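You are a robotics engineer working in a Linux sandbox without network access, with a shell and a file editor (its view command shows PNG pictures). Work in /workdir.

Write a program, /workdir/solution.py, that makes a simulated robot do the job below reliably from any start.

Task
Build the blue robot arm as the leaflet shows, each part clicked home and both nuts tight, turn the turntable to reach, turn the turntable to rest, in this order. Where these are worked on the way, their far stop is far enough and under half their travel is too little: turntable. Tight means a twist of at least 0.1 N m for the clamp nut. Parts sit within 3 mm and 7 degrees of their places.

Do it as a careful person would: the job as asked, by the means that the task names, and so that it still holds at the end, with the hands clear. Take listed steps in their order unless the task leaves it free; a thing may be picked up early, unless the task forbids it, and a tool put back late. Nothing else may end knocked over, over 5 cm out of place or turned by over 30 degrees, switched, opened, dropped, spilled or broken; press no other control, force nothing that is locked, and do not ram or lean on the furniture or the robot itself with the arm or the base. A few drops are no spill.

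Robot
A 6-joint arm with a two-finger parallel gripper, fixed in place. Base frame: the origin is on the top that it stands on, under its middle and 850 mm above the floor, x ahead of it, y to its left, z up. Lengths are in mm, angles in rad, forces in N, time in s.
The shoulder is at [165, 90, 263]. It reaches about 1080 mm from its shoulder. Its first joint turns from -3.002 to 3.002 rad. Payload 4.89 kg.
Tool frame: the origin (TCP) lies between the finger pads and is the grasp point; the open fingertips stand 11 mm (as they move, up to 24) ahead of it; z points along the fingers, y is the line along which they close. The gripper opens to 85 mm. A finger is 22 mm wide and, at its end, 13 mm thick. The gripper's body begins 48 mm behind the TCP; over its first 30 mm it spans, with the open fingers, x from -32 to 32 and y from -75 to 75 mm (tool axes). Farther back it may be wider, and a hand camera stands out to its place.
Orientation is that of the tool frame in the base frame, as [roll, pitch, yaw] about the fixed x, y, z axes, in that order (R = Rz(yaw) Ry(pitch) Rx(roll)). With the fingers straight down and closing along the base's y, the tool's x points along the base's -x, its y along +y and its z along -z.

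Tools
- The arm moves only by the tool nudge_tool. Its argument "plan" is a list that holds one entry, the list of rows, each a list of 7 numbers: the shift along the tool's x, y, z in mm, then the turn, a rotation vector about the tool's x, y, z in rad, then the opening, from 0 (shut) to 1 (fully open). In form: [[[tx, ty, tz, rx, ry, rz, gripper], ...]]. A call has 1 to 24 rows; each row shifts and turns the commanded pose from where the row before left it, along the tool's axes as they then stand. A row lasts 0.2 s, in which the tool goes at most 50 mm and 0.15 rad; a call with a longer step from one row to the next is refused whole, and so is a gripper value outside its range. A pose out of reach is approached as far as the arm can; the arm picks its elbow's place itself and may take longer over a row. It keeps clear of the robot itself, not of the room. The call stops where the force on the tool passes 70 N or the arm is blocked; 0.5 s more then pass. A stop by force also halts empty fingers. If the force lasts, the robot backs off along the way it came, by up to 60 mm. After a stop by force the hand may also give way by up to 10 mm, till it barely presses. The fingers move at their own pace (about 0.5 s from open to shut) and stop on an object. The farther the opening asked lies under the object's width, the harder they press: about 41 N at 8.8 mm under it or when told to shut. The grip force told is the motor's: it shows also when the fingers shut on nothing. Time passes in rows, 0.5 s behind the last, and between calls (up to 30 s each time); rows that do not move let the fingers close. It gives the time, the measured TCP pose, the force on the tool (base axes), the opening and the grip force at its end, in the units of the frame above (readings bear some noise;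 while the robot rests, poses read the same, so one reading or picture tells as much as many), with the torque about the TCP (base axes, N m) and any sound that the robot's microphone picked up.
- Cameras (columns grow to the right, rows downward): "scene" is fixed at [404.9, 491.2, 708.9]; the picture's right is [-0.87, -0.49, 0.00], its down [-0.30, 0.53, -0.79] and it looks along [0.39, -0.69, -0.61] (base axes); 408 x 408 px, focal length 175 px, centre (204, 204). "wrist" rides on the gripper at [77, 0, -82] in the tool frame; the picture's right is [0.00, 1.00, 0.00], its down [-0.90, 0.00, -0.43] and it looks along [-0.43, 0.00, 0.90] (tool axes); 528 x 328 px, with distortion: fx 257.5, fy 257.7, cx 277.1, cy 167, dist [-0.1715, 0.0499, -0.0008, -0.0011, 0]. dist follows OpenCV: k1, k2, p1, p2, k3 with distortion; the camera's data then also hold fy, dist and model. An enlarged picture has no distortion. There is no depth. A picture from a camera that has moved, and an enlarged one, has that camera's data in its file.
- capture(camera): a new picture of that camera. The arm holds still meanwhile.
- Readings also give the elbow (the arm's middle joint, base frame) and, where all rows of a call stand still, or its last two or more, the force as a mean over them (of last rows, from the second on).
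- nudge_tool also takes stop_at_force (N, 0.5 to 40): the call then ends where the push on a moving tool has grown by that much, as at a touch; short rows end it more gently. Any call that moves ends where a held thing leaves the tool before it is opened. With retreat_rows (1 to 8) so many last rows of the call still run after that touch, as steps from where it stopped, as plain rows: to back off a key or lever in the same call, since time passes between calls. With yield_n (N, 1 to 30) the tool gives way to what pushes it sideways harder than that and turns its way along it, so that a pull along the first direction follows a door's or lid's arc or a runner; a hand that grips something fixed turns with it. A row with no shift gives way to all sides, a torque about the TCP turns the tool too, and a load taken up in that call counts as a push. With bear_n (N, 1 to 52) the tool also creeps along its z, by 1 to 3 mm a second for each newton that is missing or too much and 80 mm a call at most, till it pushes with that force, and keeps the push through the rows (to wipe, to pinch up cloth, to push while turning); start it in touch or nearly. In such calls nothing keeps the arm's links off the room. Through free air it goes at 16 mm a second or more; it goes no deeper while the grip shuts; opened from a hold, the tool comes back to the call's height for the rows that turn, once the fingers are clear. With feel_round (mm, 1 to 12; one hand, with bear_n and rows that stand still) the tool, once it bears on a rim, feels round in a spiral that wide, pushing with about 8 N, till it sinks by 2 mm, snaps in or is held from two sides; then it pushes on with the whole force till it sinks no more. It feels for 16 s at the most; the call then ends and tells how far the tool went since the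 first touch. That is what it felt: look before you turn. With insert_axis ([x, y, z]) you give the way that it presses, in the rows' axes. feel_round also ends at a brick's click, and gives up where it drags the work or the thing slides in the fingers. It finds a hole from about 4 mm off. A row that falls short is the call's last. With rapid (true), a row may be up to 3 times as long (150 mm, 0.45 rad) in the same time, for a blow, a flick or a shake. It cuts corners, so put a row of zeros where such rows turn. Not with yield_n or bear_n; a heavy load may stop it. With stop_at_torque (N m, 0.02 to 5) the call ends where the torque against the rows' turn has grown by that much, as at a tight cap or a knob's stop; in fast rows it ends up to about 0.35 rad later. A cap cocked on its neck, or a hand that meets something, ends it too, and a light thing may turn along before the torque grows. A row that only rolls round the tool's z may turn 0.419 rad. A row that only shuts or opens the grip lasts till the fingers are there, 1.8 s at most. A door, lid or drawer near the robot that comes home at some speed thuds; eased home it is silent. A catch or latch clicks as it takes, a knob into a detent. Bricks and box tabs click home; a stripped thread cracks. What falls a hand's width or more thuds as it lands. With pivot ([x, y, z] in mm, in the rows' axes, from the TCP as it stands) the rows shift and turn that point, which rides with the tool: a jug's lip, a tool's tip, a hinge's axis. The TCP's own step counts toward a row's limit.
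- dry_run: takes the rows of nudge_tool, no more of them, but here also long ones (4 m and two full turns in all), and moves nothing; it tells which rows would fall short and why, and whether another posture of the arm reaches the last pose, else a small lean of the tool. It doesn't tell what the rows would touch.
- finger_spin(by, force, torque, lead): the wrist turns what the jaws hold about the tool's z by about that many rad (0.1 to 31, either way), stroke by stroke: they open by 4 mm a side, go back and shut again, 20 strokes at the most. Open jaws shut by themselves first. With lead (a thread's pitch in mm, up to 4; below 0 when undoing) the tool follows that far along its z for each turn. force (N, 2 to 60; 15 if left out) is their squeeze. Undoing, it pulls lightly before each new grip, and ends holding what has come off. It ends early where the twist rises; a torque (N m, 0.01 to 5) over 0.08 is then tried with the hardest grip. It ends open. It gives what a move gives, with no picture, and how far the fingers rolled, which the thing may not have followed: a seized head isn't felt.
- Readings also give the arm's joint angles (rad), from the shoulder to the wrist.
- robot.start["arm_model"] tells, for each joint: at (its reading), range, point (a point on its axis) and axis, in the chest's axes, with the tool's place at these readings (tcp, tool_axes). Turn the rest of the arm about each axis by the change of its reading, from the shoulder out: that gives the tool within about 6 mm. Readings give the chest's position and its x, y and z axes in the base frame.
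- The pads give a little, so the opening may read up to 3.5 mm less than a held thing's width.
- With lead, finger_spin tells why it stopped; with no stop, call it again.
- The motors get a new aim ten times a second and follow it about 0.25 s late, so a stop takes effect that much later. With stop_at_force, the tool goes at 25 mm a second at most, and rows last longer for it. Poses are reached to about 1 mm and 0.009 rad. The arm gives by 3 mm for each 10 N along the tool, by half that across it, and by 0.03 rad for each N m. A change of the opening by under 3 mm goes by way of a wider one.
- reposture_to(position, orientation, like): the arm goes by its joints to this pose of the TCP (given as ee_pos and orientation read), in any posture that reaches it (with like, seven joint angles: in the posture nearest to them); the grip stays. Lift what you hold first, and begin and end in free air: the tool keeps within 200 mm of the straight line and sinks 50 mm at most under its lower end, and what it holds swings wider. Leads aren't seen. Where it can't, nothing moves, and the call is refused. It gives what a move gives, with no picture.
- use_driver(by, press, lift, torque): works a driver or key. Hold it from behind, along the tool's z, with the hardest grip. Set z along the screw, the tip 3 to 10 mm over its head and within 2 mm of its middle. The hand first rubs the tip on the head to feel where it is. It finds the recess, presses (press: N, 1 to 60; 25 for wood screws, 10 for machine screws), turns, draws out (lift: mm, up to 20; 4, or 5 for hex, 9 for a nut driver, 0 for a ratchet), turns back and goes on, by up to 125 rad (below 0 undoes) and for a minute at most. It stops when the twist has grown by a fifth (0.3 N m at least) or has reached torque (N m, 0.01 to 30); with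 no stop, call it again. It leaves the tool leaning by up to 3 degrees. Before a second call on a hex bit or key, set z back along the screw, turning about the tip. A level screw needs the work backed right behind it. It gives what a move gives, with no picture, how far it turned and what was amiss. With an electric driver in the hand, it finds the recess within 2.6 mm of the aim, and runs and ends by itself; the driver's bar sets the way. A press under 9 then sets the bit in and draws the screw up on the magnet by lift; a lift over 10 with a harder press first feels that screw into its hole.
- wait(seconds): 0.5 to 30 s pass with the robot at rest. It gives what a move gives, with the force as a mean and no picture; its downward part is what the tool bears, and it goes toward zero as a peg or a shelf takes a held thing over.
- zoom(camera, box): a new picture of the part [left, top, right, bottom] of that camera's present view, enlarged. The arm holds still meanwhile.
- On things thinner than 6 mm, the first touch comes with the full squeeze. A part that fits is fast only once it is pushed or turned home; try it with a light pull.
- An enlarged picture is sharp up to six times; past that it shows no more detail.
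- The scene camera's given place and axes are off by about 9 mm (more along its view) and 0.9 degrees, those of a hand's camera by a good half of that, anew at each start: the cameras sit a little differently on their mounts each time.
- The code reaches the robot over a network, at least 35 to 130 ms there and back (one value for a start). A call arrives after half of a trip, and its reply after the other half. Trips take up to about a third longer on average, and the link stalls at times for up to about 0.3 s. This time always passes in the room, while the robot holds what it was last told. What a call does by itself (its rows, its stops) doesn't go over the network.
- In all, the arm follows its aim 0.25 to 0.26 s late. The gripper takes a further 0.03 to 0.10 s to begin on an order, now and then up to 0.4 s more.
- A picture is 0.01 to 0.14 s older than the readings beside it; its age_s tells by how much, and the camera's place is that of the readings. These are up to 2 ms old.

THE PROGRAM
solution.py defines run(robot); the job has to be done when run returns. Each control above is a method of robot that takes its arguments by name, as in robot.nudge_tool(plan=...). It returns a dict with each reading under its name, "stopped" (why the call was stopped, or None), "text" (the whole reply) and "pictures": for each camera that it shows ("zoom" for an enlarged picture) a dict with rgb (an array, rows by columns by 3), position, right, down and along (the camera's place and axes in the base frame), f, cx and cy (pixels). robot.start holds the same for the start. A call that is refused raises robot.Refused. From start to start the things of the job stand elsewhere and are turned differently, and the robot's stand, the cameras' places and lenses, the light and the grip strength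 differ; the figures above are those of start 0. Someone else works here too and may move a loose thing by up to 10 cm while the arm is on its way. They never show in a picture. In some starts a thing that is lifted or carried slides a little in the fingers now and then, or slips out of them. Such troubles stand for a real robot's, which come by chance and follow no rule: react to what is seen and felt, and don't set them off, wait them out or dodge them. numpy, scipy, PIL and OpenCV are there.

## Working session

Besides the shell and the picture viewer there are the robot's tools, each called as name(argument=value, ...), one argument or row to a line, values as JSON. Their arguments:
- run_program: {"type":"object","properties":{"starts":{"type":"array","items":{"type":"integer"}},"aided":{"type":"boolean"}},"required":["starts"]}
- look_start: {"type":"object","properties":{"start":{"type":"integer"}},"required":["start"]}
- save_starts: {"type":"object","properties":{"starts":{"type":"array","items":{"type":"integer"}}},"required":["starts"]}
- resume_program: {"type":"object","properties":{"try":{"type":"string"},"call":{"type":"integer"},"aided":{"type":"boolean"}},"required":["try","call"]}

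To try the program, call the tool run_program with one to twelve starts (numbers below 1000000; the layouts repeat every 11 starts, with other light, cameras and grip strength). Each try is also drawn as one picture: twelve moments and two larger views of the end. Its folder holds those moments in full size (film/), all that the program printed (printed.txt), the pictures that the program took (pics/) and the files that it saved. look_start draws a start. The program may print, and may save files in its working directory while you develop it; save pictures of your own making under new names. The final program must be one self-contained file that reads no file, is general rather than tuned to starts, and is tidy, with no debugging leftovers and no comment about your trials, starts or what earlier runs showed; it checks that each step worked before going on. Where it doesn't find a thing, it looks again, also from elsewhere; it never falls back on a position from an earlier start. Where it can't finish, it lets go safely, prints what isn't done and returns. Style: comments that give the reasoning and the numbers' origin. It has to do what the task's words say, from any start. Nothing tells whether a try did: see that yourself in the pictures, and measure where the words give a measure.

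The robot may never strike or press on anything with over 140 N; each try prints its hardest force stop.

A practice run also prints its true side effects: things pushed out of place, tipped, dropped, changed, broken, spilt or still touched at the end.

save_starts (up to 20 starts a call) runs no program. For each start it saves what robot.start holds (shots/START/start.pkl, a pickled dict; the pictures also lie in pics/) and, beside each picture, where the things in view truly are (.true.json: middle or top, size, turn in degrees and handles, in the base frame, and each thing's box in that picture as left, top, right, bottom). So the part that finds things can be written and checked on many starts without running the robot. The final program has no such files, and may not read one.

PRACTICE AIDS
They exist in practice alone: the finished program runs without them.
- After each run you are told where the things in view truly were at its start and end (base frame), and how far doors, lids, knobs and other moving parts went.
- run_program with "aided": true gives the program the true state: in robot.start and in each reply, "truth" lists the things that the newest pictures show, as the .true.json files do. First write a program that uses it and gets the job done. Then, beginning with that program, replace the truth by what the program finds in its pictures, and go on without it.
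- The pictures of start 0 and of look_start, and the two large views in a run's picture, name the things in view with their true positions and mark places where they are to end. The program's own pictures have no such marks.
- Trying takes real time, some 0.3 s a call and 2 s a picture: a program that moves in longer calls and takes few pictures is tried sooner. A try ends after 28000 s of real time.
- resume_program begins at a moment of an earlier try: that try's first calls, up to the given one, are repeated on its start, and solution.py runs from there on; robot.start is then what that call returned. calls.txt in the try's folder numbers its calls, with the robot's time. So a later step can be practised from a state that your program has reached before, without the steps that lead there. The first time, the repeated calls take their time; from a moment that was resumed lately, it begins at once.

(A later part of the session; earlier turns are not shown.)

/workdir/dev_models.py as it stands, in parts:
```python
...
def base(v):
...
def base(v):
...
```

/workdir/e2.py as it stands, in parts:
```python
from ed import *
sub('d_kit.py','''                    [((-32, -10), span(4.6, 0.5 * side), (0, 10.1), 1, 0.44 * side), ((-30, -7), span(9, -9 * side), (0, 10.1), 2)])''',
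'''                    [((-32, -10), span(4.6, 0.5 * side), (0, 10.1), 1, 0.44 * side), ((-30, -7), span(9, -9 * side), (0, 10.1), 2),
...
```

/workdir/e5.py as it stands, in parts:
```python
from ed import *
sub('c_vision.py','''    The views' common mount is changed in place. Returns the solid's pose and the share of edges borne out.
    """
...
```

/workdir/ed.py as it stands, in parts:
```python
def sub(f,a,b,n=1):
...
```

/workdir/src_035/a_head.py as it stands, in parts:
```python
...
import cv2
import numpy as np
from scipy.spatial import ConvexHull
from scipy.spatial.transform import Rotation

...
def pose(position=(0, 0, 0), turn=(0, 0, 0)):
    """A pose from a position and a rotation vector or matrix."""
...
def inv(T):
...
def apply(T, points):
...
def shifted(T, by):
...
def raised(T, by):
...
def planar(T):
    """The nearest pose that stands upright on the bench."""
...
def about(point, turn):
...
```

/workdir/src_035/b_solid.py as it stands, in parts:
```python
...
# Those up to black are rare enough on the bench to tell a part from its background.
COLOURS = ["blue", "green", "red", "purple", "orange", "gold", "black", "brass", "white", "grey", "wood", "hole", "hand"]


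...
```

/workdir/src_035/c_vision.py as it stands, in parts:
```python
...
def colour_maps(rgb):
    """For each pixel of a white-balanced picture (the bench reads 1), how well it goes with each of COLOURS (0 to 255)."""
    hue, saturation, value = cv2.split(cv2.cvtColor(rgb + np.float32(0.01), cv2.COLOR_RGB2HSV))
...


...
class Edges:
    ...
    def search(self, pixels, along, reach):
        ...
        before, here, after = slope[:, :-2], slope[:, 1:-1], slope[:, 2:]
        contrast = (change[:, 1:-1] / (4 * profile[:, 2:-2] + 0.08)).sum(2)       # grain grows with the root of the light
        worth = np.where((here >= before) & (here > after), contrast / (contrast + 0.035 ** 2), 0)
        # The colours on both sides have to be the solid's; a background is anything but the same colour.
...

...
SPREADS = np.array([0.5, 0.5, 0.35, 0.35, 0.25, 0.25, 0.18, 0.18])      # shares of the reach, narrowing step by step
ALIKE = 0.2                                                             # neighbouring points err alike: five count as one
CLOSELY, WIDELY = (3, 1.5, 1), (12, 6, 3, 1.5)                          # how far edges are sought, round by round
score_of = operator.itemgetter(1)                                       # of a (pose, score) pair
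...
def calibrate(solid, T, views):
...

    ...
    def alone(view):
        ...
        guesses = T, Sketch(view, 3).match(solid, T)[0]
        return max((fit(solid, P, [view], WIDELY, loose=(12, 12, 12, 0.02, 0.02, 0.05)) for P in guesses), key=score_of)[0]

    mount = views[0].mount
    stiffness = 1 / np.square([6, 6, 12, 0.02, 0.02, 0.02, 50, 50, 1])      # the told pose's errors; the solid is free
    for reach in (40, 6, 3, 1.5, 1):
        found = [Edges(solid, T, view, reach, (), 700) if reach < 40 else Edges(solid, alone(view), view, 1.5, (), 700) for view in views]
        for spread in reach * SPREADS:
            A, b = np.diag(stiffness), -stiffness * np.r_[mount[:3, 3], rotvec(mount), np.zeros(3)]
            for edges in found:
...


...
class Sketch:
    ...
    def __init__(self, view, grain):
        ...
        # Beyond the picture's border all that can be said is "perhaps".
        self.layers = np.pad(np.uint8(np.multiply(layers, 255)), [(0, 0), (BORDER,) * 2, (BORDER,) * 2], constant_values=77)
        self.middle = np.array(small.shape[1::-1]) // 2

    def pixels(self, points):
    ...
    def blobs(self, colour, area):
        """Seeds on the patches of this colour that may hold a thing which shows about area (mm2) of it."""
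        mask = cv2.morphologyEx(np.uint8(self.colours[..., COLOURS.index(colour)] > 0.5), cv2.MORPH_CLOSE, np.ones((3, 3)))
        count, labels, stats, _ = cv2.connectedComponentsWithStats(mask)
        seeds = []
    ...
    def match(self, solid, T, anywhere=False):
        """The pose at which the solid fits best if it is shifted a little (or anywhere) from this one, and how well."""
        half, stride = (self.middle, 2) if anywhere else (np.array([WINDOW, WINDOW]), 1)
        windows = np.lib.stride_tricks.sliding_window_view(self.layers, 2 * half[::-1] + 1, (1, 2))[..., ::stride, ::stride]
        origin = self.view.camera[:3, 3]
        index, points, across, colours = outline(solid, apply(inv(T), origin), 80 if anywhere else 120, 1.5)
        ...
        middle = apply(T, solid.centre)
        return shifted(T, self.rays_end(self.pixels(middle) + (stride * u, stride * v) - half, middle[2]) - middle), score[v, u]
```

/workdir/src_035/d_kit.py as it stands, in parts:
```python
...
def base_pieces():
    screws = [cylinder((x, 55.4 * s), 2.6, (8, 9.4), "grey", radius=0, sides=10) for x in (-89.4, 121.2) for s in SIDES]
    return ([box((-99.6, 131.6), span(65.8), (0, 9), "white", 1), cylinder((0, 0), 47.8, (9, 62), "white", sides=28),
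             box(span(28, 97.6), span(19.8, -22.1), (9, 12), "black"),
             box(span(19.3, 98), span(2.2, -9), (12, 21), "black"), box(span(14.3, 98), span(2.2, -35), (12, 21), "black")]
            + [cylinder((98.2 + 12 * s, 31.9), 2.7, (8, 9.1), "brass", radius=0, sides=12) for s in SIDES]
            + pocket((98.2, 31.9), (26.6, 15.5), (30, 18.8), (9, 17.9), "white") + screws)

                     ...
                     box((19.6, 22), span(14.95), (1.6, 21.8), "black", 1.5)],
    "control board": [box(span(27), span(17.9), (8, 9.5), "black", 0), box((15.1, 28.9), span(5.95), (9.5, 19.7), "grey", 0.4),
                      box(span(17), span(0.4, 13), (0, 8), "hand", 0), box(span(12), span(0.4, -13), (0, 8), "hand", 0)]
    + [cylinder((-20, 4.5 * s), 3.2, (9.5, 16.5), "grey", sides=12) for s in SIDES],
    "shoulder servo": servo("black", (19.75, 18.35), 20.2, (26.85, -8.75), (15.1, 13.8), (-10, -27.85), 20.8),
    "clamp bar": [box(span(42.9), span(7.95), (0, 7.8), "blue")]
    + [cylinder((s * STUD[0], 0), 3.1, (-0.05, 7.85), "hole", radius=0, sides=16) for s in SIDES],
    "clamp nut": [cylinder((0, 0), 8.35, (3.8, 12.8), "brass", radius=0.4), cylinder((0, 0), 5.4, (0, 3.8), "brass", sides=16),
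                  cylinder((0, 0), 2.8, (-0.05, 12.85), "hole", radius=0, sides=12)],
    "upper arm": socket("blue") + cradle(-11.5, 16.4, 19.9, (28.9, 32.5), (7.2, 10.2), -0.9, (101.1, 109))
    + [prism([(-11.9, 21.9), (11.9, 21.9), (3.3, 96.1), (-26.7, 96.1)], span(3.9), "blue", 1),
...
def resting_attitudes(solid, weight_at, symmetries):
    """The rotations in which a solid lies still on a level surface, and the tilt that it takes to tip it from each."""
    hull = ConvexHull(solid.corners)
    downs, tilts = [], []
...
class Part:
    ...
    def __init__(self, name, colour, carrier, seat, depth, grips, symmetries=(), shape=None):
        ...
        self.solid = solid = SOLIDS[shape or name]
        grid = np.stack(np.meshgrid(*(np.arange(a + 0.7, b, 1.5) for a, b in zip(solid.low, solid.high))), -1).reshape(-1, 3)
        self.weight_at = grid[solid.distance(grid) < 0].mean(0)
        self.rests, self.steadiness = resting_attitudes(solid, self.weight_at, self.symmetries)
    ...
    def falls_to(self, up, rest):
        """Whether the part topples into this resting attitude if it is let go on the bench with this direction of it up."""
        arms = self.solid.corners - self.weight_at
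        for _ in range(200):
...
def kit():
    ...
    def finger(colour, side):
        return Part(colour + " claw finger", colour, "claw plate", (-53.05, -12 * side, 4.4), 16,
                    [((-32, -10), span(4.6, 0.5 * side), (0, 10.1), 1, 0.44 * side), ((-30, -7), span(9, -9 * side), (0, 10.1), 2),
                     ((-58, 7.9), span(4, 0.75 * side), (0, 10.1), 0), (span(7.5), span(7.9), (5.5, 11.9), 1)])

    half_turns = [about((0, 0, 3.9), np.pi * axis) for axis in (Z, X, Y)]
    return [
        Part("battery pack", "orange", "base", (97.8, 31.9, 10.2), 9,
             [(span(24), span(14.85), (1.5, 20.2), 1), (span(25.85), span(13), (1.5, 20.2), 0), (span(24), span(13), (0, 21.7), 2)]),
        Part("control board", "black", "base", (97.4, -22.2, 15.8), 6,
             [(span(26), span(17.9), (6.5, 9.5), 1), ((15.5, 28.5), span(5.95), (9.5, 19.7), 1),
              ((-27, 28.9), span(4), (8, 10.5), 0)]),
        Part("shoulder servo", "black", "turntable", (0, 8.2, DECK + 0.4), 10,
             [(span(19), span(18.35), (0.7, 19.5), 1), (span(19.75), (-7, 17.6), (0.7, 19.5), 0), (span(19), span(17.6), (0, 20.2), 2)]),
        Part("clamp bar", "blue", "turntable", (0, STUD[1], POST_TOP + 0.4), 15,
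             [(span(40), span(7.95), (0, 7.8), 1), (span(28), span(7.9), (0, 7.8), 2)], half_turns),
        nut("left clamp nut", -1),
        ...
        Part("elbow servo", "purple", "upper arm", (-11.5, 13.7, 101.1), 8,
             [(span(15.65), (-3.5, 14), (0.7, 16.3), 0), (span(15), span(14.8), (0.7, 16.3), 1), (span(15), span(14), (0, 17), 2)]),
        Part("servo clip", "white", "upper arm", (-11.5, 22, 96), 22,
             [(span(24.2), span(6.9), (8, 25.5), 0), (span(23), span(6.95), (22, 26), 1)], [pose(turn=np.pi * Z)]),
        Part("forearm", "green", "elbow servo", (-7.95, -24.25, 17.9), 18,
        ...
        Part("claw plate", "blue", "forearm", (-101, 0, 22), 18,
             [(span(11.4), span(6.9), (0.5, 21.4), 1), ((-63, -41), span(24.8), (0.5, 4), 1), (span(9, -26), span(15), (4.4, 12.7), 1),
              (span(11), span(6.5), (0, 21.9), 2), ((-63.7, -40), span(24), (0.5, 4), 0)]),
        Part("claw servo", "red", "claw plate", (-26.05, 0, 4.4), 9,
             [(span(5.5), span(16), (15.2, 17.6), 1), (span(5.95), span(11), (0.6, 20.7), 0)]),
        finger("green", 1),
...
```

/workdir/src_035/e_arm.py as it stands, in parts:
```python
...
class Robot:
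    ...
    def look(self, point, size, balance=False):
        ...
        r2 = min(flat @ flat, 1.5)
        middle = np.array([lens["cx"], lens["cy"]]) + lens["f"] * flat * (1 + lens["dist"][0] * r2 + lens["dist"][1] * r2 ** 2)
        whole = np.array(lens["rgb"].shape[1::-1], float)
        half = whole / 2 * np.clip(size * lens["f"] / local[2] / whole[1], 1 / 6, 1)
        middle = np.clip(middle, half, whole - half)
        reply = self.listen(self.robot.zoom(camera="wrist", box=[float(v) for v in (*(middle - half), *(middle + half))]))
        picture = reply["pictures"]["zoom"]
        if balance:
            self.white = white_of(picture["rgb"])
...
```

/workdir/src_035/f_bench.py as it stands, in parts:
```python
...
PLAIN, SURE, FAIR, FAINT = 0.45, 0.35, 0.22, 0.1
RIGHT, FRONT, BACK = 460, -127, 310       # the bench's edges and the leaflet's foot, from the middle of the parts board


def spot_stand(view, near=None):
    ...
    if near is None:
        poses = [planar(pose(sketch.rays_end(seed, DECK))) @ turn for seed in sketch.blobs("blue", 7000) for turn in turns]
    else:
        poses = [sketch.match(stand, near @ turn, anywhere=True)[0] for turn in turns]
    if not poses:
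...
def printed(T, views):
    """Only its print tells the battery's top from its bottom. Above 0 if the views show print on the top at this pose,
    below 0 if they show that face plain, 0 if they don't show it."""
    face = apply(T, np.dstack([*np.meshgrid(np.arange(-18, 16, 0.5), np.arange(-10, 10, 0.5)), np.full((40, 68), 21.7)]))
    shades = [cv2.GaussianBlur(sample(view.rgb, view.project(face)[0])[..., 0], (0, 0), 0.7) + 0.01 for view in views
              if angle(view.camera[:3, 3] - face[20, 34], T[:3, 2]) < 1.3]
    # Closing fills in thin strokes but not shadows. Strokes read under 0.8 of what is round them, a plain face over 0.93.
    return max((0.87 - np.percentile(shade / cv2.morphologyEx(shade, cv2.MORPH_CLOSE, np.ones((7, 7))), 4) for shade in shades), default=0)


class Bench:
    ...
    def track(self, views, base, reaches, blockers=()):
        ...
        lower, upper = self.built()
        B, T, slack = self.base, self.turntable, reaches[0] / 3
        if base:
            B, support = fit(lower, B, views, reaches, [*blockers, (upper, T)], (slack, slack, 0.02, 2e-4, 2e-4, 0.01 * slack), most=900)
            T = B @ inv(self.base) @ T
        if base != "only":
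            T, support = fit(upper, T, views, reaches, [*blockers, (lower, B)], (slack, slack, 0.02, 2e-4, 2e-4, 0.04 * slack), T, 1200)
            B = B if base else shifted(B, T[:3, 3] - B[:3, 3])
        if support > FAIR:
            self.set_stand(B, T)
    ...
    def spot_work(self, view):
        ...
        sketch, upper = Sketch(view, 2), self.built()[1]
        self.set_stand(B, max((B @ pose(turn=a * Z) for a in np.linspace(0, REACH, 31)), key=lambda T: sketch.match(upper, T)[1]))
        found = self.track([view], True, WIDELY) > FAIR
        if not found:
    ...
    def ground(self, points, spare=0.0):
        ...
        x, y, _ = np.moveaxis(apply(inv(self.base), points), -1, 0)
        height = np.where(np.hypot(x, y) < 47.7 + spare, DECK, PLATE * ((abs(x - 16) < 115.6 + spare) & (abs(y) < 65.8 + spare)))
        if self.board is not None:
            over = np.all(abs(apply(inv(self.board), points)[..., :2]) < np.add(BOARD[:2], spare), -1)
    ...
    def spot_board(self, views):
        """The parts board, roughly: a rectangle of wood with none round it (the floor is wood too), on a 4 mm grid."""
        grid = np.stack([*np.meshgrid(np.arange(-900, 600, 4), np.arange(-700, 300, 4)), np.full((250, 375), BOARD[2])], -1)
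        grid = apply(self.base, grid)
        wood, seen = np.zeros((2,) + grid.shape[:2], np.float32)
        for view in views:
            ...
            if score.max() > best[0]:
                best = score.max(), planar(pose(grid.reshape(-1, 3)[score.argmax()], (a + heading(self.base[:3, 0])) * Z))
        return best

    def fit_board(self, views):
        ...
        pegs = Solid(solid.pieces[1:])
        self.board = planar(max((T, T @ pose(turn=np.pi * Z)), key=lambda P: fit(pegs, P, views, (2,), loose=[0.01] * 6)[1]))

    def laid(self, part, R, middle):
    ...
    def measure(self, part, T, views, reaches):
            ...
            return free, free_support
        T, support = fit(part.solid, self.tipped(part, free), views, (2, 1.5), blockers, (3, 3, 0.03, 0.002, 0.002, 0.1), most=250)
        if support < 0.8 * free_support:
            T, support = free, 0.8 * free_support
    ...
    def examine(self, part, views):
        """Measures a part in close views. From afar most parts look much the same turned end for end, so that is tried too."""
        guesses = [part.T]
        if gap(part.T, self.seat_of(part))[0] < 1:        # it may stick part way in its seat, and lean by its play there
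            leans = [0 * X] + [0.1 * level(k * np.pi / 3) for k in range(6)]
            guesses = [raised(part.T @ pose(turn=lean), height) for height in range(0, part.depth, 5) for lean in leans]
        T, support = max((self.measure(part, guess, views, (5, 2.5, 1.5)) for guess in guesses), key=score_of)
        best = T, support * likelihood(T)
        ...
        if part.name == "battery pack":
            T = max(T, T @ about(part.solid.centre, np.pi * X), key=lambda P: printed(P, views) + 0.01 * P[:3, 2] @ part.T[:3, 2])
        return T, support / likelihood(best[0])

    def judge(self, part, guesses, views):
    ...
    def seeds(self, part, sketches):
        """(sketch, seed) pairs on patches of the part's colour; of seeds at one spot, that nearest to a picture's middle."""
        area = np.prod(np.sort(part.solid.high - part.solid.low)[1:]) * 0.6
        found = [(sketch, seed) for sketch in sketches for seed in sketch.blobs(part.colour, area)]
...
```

```bash
cd /workdir && cp -r src src_036pre && cat > tidy1.py <<'EOF'
from ed import sub
# ---- b_solid
sub('b_solid.py','''COLOURS = ["blue", "green", "red", "purple", "orange", "gold", "black", "brass", "white", "grey", "wood", "hole", "hand"]''',
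'''COLOURS = ["blue", "green", "red", "purple", "orange", "gold", "black",
           "brass", "white", "grey", "wood", "hole", "hand"]''')
# ---- c_vision
f='c_vision.py'
sub(f,'''"""For each pixel of a white-balanced picture (the bench reads 1), how well it goes with each of COLOURS (0 to 255)."""''',
'''"""How well (0 to 255) each pixel of a white-balanced picture goes with each of COLOURS; the bench reads 1."""''')
sub(f,'''        contrast = (change[:, 1:-1] / (4 * profile[:, 2:-2] + 0.08)).sum(2)       # grain grows with the root of the light
''','''        contrast = (change[:, 1:-1] / (4 * profile[:, 2:-2] + 0.08)).sum(2)     # grain grows as the root of the light
''')
sub(f,'''ALIKE = 0.2                                                             # neighbouring points err alike: five count as one
''','''ALIKE = 0.2                                                             # neighbours err alike: five count as one
''')
sub(f,'''        return max((fit(solid, P, [view], WIDELY, loose=(12, 12, 12, 0.02, 0.02, 0.05)) for P in guesses), key=score_of)[0]
''','''        return max((fit(solid, P, [view], WIDELY, loose=(12, 12, 12, 0.02, 0.02, 0.05)) for P in guesses),
                   key=score_of)[0]
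''')
sub(f,'''        found = [Edges(solid, T, view, reach, (), 700) if reach < 40 else Edges(solid, alone(view), view, 1.5, (), 700) for view in views]
''','''        found = [Edges(solid, T, view, reach, (), 700) if reach < 40 else Edges(solid, alone(view), view, 1.5, (), 700)
                 for view in views]
''')
sub(f,'''        self.layers = np.pad(np.uint8(np.multiply(layers, 255)), [(0, 0), (BORDER,) * 2, (BORDER,) * 2], constant_values=77)
''','''        self.layers = np.pad(np.uint8(np.multiply(layers, 255)), [(0, 0), (BORDER,) * 2, (BORDER,) * 2],
                             constant_values=77)
''')
sub(f,'''        mask = cv2.morphologyEx(np.uint8(self.colours[..., COLOURS.index(colour)] > 0.5), cv2.MORPH_CLOSE, np.ones((3, 3)))
''','''        mask = np.uint8(self.colours[..., COLOURS.index(colour)] > 0.5)
        mask = cv2.morphologyEx(mask, cv2.MORPH_CLOSE, np.ones((3, 3)))
''')
sub(f,'''        """The pose at which the solid fits best if it is shifted a little (or anywhere) from this one, and how well."""
''','''        """The pose at which the solid fits best if shifted a little (or anywhere) from this one, and how well."""
''')
sub(f,'''        windows = np.lib.stride_tricks.sliding_window_view(self.layers, 2 * half[::-1] + 1, (1, 2))[..., ::stride, ::stride]
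''','''        windows = sliding_window_view(self.layers, 2 * half[::-1] + 1, (1, 2))[..., ::stride, ::stride]
''')
sub('a_head.py','''import numpy as np
''','''import numpy as np
from numpy.lib.stride_tricks import sliding_window_view
''')
sub(f,'''        return shifted(T, self.rays_end(self.pixels(middle) + (stride * u, stride * v) - half, middle[2]) - middle), score[v, u]
''','''        spot = self.rays_end(self.pixels(middle) + (stride * u, stride * v) - half, middle[2])
        return shifted(T, spot - middle), score[v, u]
''')
# ---- d_kit
f='d_kit.py'
sub(f,'''    screws = [cylinder((x, 55.4 * s), 2.6, (8, 9.4), "grey", radius=0, sides=10) for x in (-89.4, 121.2) for s in SIDES]
''','''    screws = [cylinder((x, 55.4 * s), 2.6, (8, 9.4), "grey", radius=0, sides=10)
              for x in (-89.4, 121.2) for s in SIDES]
''')
sub(f,'''             box(span(19.3, 98), span(2.2, -9), (12, 21), "black"), box(span(14.3, 98), span(2.2, -35), (12, 21), "black")]
''','''             box(span(19.3, 98), span(2.2, -9), (12, 21), "black"),
             box(span(14.3, 98), span(2.2, -35), (12, 21), "black")]
''')
sub(f,'''    "control board": [box(span(27), span(17.9), (8, 9.5), "black", 0), box((15.1, 28.9), span(5.95), (9.5, 19.7), "grey", 0.4),
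                      box(span(17), span(0.4, 13), (0, 8), "hand", 0), box(span(12), span(0.4, -13), (0, 8), "hand", 0)]
''','''    "control board": [box(span(27), span(17.9), (8, 9.5), "black", 0),
                      box((15.1, 28.9), span(5.95), (9.5, 19.7), "grey", 0.4),
                      box(span(17), span(0.4, 13), (0, 8), "hand", 0),
                      box(span(12), span(0.4, -13), (0, 8), "hand", 0)]
''')
sub(f,'''    "clamp nut": [cylinder((0, 0), 8.35, (3.8, 12.8), "brass", radius=0.4), cylinder((0, 0), 5.4, (0, 3.8), "brass", sides=16),
''','''    "clamp nut": [cylinder((0, 0), 8.35, (3.8, 12.8), "brass", radius=0.4),
                  cylinder((0, 0), 5.4, (0, 3.8), "brass", sides=16),
''')
sub(f,'''    """The rotations in which a solid lies still on a level surface, and the tilt that it takes to tip it from each."""
''','''    """The rotations in which a solid lies still on a level surface, and the tilt that tips it from each."""
''')
sub(f,'''        grid = np.stack(np.meshgrid(*(np.arange(a + 0.7, b, 1.5) for a, b in zip(solid.low, solid.high))), -1).reshape(-1, 3)
''','''        lines = [np.arange(low + 0.7, high, 1.5) for low, high in zip(solid.low, solid.high)]
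        grid = np.stack(np.meshgrid(*lines), -1).reshape(-1, 3)
''')
sub(f,'''        """Whether the part topples into this resting attitude if it is let go on the bench with this direction of it up."""
''','''        """Whether the part topples into this resting attitude if it is let go with this direction of it up."""
''')
sub(f,'''                    [((-32, -10), span(4.6, 0.5 * side), (0, 10.1), 1, 0.44 * side), ((-30, -7), span(9, -9 * side), (0, 10.1), 2),
                     ((-58, 7.9), span(4, 0.75 * side), (0, 10.1), 0), (span(7.5), span(7.9), (5.5, 11.9), 1)])
''','''                    [((-32, -10), span(4.6, 0.5 * side), (0, 10.1), 1, 0.44 * side),
                     ((-30, -7), span(9, -9 * side), (0, 10.1), 2),
                     ((-58, 7.9), span(4, 0.75 * side), (0, 10.1), 0), (span(7.5), span(7.9), (5.5, 11.9), 1)])
''')
sub(f,'''             [(span(24), span(14.85), (1.5, 20.2), 1), (span(25.85), span(13), (1.5, 20.2), 0), (span(24), span(13), (0, 21.7), 2)]),
''','''             [(span(24), span(14.85), (1.5, 20.2), 1), (span(25.85), span(13), (1.5, 20.2), 0),
              (span(24), span(13), (0, 21.7), 2)]),
''')
sub(f,'''             [(span(19), span(18.35), (0.7, 19.5), 1), (span(19.75), (-7, 17.6), (0.7, 19.5), 0), (span(19), span(17.6), (0, 20.2), 2)]),
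''','''             [(span(19), span(18.35), (0.7, 19.5), 1), (span(19.75), (-7, 17.6), (0.7, 19.5), 0),
              (span(19), span(17.6), (0, 20.2), 2)]),
''')
sub(f,'''             [(span(15.65), (-3.5, 14), (0.7, 16.3), 0), (span(15), span(14.8), (0.7, 16.3), 1), (span(15), span(14), (0, 17), 2)]),
''','''             [(span(15.65), (-3.5, 14), (0.7, 16.3), 0), (span(15), span(14.8), (0.7, 16.3), 1),
              (span(15), span(14), (0, 17), 2)]),
''')
sub(f,'''             [(span(11.4), span(6.9), (0.5, 21.4), 1), ((-63, -41), span(24.8), (0.5, 4), 1), (span(9, -26), span(15), (4.4, 12.7), 1),
              (span(11), span(6.5), (0, 21.9), 2), ((-63.7, -40), span(24), (0.5, 4), 0)]),
''','''             [(span(11.4), span(6.9), (0.5, 21.4), 1), ((-63, -41), span(24.8), (0.5, 4), 1),
              (span(9, -26), span(15), (4.4, 12.7), 1), (span(11), span(6.5), (0, 21.9), 2),
              ((-63.7, -40), span(24), (0.5, 4), 0)]),
''')
# ---- e_arm
f='e_arm.py'
sub(f,'''        middle = np.array([lens["cx"], lens["cy"]]) + lens["f"] * flat * (1 + lens["dist"][0] * r2 + lens["dist"][1] * r2 ** 2)
''','''        distortion = 1 + lens["dist"][0] * r2 + lens["dist"][1] * r2 ** 2
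        middle = np.array([lens["cx"], lens["cy"]]) + lens["f"] * flat * distortion
''')
sub(f,'''        reply = self.listen(self.robot.zoom(camera="wrist", box=[float(v) for v in (*(middle - half), *(middle + half))]))
        picture = reply["pictures"]["zoom"]
''','''        corners = [float(v) for v in (*(middle - half), *(middle + half))]
        picture = self.listen(self.robot.zoom(camera="wrist", box=corners))["pictures"]["zoom"]
''')
# ---- f_bench
f='f_bench.py'
sub(f,'''RIGHT, FRONT, BACK = 460, -127, 310       # the bench's edges and the leaflet's foot, from the middle of the parts board
''','''RIGHT, FRONT, BACK = 460, -127, 310     # the bench's edges and the leaflet's foot, from the parts board's middle
''')
sub(f,'''        poses = [planar(pose(sketch.rays_end(seed, DECK))) @ turn for seed in sketch.blobs("blue", 7000) for turn in turns]
''','''        poses = [planar(pose(sketch.rays_end(seed, DECK))) @ turn
                 for seed in sketch.blobs("blue", 7000) for turn in turns]
''')
sub(f,'''    """Only its print tells the battery's top from its bottom. Above 0 if the views show print on the top at this pose,
    below 0 if they show that face plain, 0 if they don't show it."""
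    face = apply(T, np.dstack([*np.meshgrid(np.arange(-18, 16, 0.5), np.arange(-10, 10, 0.5)), np.full((40, 68), 21.7)]))
''','''    """Only its print tells the battery's top from its bottom. Above 0 if the views show print on the top at this pose,
    below 0 if they show that face plain, 0 if they don't show it."""
    x, y = np.meshgrid(np.arange(-18, 16, 0.5), np.arange(-10, 10, 0.5))
    face = apply(T, np.dstack([x, y, np.full(x.shape, 21.7)]))
''')
sub(f,'''    # Closing fills in thin strokes but not shadows. Strokes read under 0.8 of what is round them, a plain face over 0.93.
    return max((0.87 - np.percentile(shade / cv2.morphologyEx(shade, cv2.MORPH_CLOSE, np.ones((7, 7))), 4) for shade in shades), default=0)
''','''    # Closing fills in thin strokes but not shadows. Strokes read under 0.8 of what is round them, plain faces 0.93.
    return max((0.87 - np.percentile(shade / cv2.morphologyEx(shade, cv2.MORPH_CLOSE, np.ones((7, 7))), 4)
                for shade in shades), default=0)
''')
sub(f,'''        B, T, slack = self.base, self.turntable, reaches[0] / 3
        if base:
            B, support = fit(lower, B, views, reaches, [*blockers, (upper, T)], (slack, slack, 0.02, 2e-4, 2e-4, 0.01 * slack), most=900)
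            T = B @ inv(self.base) @ T
        if base != "only":
            T, support = fit(upper, T, views, reaches, [*blockers, (lower, B)], (slack, slack, 0.02, 2e-4, 2e-4, 0.04 * slack), T, 1200)
''','''        B, T, slack = self.base, self.turntable, reaches[0] / 3
        upright = slack, slack, 0.02, 2e-4, 2e-4
        if base:
            B, support = fit(lower, B, views, reaches, [*blockers, (upper, T)], (*upright, 0.01 * slack), most=900)
            T = B @ inv(self.base) @ T
        if base != "only":
            T, support = fit(upper, T, views, reaches, [*blockers, (lower, B)], (*upright, 0.04 * slack), T, 1200)
''')
sub(f,'''        self.set_stand(B, max((B @ pose(turn=a * Z) for a in np.linspace(0, REACH, 31)), key=lambda T: sketch.match(upper, T)[1]))
''','''        turned = [B @ pose(turn=a * Z) for a in np.linspace(0, REACH, 31)]
        self.set_stand(B, max(turned, key=lambda T: sketch.match(upper, T)[1]))
''')
sub(f,'''        height = np.where(np.hypot(x, y) < 47.7 + spare, DECK, PLATE * ((abs(x - 16) < 115.6 + spare) & (abs(y) < 65.8 + spare)))
''','''        on_plate = (abs(x - 16) < 115.6 + spare) & (abs(y) < 65.8 + spare)
        height = np.where(np.hypot(x, y) < 47.7 + spare, DECK, PLATE * on_plate)
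''')
sub(f,'''        """The parts board, roughly: a rectangle of wood with none round it (the floor is wood too), on a 4 mm grid."""
        grid = np.stack([*np.meshgrid(np.arange(-900, 600, 4), np.arange(-700, 300, 4)), np.full((250, 375), BOARD[2])], -1)
        grid = apply(self.base, grid)
''','''        """The parts board, roughly: a rectangle of wood with none round it (the floor is wood too), on a 4 mm grid."""
        x, y = np.meshgrid(np.arange(-900, 600, 4), np.arange(-700, 300, 4))
        grid = apply(self.base, np.dstack([x, y, np.full(x.shape, BOARD[2])]))
''')
sub(f,'''                best = score.max(), planar(pose(grid.reshape(-1, 3)[score.argmax()], (a + heading(self.base[:3, 0])) * Z))
''','''                middle = grid.reshape(-1, 3)[score.argmax()]
                best = score.max(), planar(pose(middle, (a + heading(self.base[:3, 0])) * Z))
''')
sub(f,'''        self.board = planar(max((T, T @ pose(turn=np.pi * Z)), key=lambda P: fit(pegs, P, views, (2,), loose=[0.01] * 6)[1]))
''','''        both = T, T @ pose(turn=np.pi * Z)
        self.board = planar(max(both, key=lambda P: fit(pegs, P, views, (2,), loose=[0.01] * 6)[1]))
''')
sub(f,'''        T, support = fit(part.solid, self.tipped(part, free), views, (2, 1.5), blockers, (3, 3, 0.03, 0.002, 0.002, 0.1), most=250)
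''','''        lying = self.tipped(part, free)
        T, support = fit(part.solid, lying, views, (2, 1.5), blockers, (3, 3, 0.03, 0.002, 0.002, 0.1), most=250)
''')
sub(f,'''        """Measures a part in close views. From afar most parts look much the same turned end for end, so that is tried too."""
        guesses = [part.T]
        if gap(part.T, self.seat_of(part))[0] < 1:        # it may stick part way in its seat, and lean by its play there
            leans = [0 * X] + [0.1 * level(k * np.pi / 3) for k in range(6)]
            guesses = [raised(part.T @ pose(turn=lean), height) for height in range(0, part.depth, 5) for lean in leans]
''','''        """Measures a part in close views. From afar most look much the same end for end, so that is tried too."""
        guesses = [part.T]
        if gap(part.T, self.seat_of(part))[0] < 1:        # it may stick part way in its seat, and lean by its play
            leans = [0 * X] + [0.1 * level(k * np.pi / 3) for k in range(6)]
            guesses = [raised(part.T @ pose(turn=lean), height)
                       for height in range(0, part.depth, 5) for lean in leans]
''')
sub(f,'''            T = max(T, T @ about(part.solid.centre, np.pi * X), key=lambda P: printed(P, views) + 0.01 * P[:3, 2] @ part.T[:3, 2])
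''','''            T = max(T, T @ about(part.solid.centre, np.pi * X),
                    key=lambda P: printed(P, views) + 0.01 * P[:3, 2] @ part.T[:3, 2])
''')
sub(f,'''        """(sketch, seed) pairs on patches of the part's colour; of seeds at one spot, that nearest to a picture's middle."""
''','''        """(sketch, seed) pairs on patches of the part's colour; for each spot, that nearest to a picture's middle."""
''')
EOF
python3 tidy1.py && awk 'length>120 {print FILENAME":"FNR": "$0}' src/*.py
```

```text
src/d_kit.py:114:     "claw servo": [box(span(5.95), span(11.35), (0, 21.3), "red", 0.6), box(span(5.95), span(16), (15.2, 17.6), "red", 0.4),
src/g_plan.py:10: LOW = 70.0                    # the height to go across at: loose parts stand up to 50 mm high, and someone may move them
src/g_plan.py:12: SLACK = 3.0                   # a pose chosen at one of the arm's limits is reached a little off it, so ways may pass them by this
src/g_plan.py:30:     points = points[np.all((points > boxes[:, 0].min(0) - 20) & (points < boxes[:, 1].max(0) + 20), axis=1)].astype(np.float32)
src/g_plan.py:63:         leaned = tool_pose(T[:3, 3], apply(pose(turn=lean * sideways), T[:3, 2]), np.clip(roll_of(T), 0.001 - ROLL, ROLL - 0.001))
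src/g_plan.py:134:         across the picture. Where there is a choice it looks from 30 degrees off plumb, and unlike another sight line."""
src/g_plan.py:135:         leans = [np.zeros(3)] + [np.tan(lean) * level(k * np.pi / 4) for lean in (0.15, 0.3, 0.45, 0.6, 0.8) for k in range(8)]
src/g_plan.py:142:                 costs.append(4 * lean @ lean + 0.2 * abs(roll) + (len(acrosses) > 1) * ((angle(ray, -Z) - 0.55) / 0.25) ** 2
src/g_plan.py:163:         return min(self.space.room_round(T @ H, boxes) for H, boxes in self.bodies) if self.space.arm_fits(T, SLACK) else 0.0
src/g_plan.py:234:             for up, down in itertools.product(*(itertools.islice(self.exits(T, height, clear), 3) for T in (start, goal))):
src/g_plan.py:236:                 middle = within_reach(tool_pose(detour + height * Z, A[:3, 2] + B[:3, 2] - Z, (roll_of(A) + roll_of(B)) / 2))
src/g_plan.py:247:         for first, away in itertools.product((T, drawn_back(raised(T, -LIFT), APPROACH)), [0 * Z, -80 * T[:3, 2]] + sideways):
src/g_plan.py:261:             lines = [[spans[k].mean()] if k == axis else np.arange(spans[k, 0] + 0.25, spans[k, 1], 0.5) for k in range(3)]
src/g_plan.py:282:                 sure = 0.25 * np.count_nonzero((abs(w - offset) < 9.5) & (d < tip - 1.5))       # mm2, if it is 1.5 mm off
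src/g_plan.py:290:                 lever = np.hypot(*(centre + middle[0] * ahead + middle[1] * side)[:2])      # it goes home along its own z axis
src/g_plan.py:294:                 rows += [(pose(centre + side * offset + ahead * (tip - fingertip(width)), R), width, hold, push) for R in turns]
src/g_plan.py:315:             over[:, self.width == width] += (heights[:, self.width == width, :3] @ box_corners(swept(width, ROOM)).T).min(2)
src/g_plan.py:320:         return (self.slant(R, STEEPEST) + np.vectorize(lambda height: crowding(over_ground(height)))(self.headroom(R))).min(0)
src/g_plan.py:355:     """Finds how to get a part to its seat: in one go, or by putting it down in between, turned or within better reach."""
src/g_plan.py:360:         self.here, self.there = (Space(bench, [part, *gone], apply(T, part.solid.centre), more) for T in (part.T, self.seat))
src/g_plan.py:380:         """For each grasp: the cost of putting the part down from it and going on, given that of going on from each rest."""
src/g_plan.py:393:             ways = [min(way, cheapest(cost + later, grasps.own_cost), key=lambda way: way[1]) for way, cost in zip(ways, takings)]
src/g_plan.py:458:                 _, cost = cheapest(grasps.slant(end, 0.9) + grasps.hold, lambda s, g: np.inf if grasps.own_cost(g) == np.inf
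src/g_plan.py:469:                 if T is not None and Course(self.here, [(np.eye(4), swept(width))]).route(drawn_back(T, APPROACH), overhead(T), 7):
src/g_plan.py:477:         leans = [np.zeros(3)] + [np.tan(lean) * level(heading(way) + k * np.pi / 4) for lean in (0.25, 0.5, 0.8) for k in range(8)]
src/g_plan.py:487:             if touches and all(self.here.clearance(shifted(T, step), hand) > 2.5 for step in np.linspace(0 * push, push + 4 * way, 8)):
src/h_job.py:18:         self.held = self.H = self.grip = None     # the part in the hand, its pose in the tool's frame, and the grasp's number
src/h_job.py:73:             if any(self.visit(target, far, (0, 1.5, -1.5), (0, 0.45, -0.45), unlike=sight) for far in (distance, 1.5 * distance)):
src/h_job.py:90:             T, support = max((spot_stand(arm.look(spot, 260, balance=True)) for spot in spots), key=score_of, default=(None, 0))
src/h_job.py:100:         if not any(self.visit(last, 520, (roll,)) and self.bench.spot_work(self.arm.look(last, 440)) for roll in (0, 1.5, -1.5)):
src/h_job.py:117:         for distance, roll, across in ((400, 0, 0), (270, 0, 0.55), (180, 0, 0), (270, 1.6, -0.5), (220, -1.6, 0), (270, -1.6, 0.5)):
src/h_job.py:138:         grips = [within_reach(bench.turntable @ pose((0, -3, 70.7 + fingertip(48)), axes(-Z, side * Y))) for side in SIDES]
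src/h_job.py:165:         """Views 230 x 370 mm large that overlap along the board: first of the board itself, then of what is round it."""
src/h_job.py:192:         In deep shade few edges show: a fair match will do if it comes up again where the part was, or if none is better.
src/h_job.py:229:         sight, down = (pose(pads, axes(way - close * (way @ close), cross(close, way))) for way in (pads - view.camera[:3, 3], -Z))
src/h_job.py:235:                                for far, swing in itertools.product((0, 4, 9), (0, -0.2, 0.2, -0.45, 0.45))), key=score_of)
src/h_job.py:276:         if support < 0.6 * FAIR or gap(T, part.T, part.solid.centre)[0] > 3 or (gap(T, part.T)[1] > 0.08 and not part.threaded):
src/h_job.py:278:         T, _ = fit(part.solid, part.T, views + [view], (1.5, 1), blockers, (1, 1, 0.05, 0.004, 0.004, 1e-3 if part.threaded else 0.03))
src/h_job.py:372:             if part.threaded and (np.hypot(*self.H[:2, 3]) > 1.3 or gap(self.H, inv(part.grasps.G[self.grip]))[0] > 3.5):
src/h_job.py:398:         overhang = np.linalg.norm((self.bench.seat_of(part) - self.bench.turntable)[:2, 3]) > 60 and part.carrier != "base"
src/h_job.py:517:                     step = Planner(self.bench, other, self.bench.to_come(other), later[:later.index(other)] + [part]).first_step()
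src/h_job.py:545:         """Puts the parts in, in order. The work is looked over at the end, and whenever something is heard to pop off."""
src/h_job.py:582:             # The beam lags the fingers by about 0.07 rad. The last stretch goes at 3 mm a second, so as to touch gently.
src/h_job.py:585:                 arm.follow([self.astride(a, lean, side) for a in np.linspace(start, near, 2 + int(abs(near - start) / 0.04))], stop_at_force=7)
src/h_job.py:589:                 arm.follow([self.astride(a, lean, side) for a in np.arange(near, goal + way * 0.2, way * 0.007)], stop_at_force=4)
src/h_job.py:615:         print("Not done: " + "; ".join(undone) + "." if undone else "The arm is built, and was turned to REACH and back to REST.")
```

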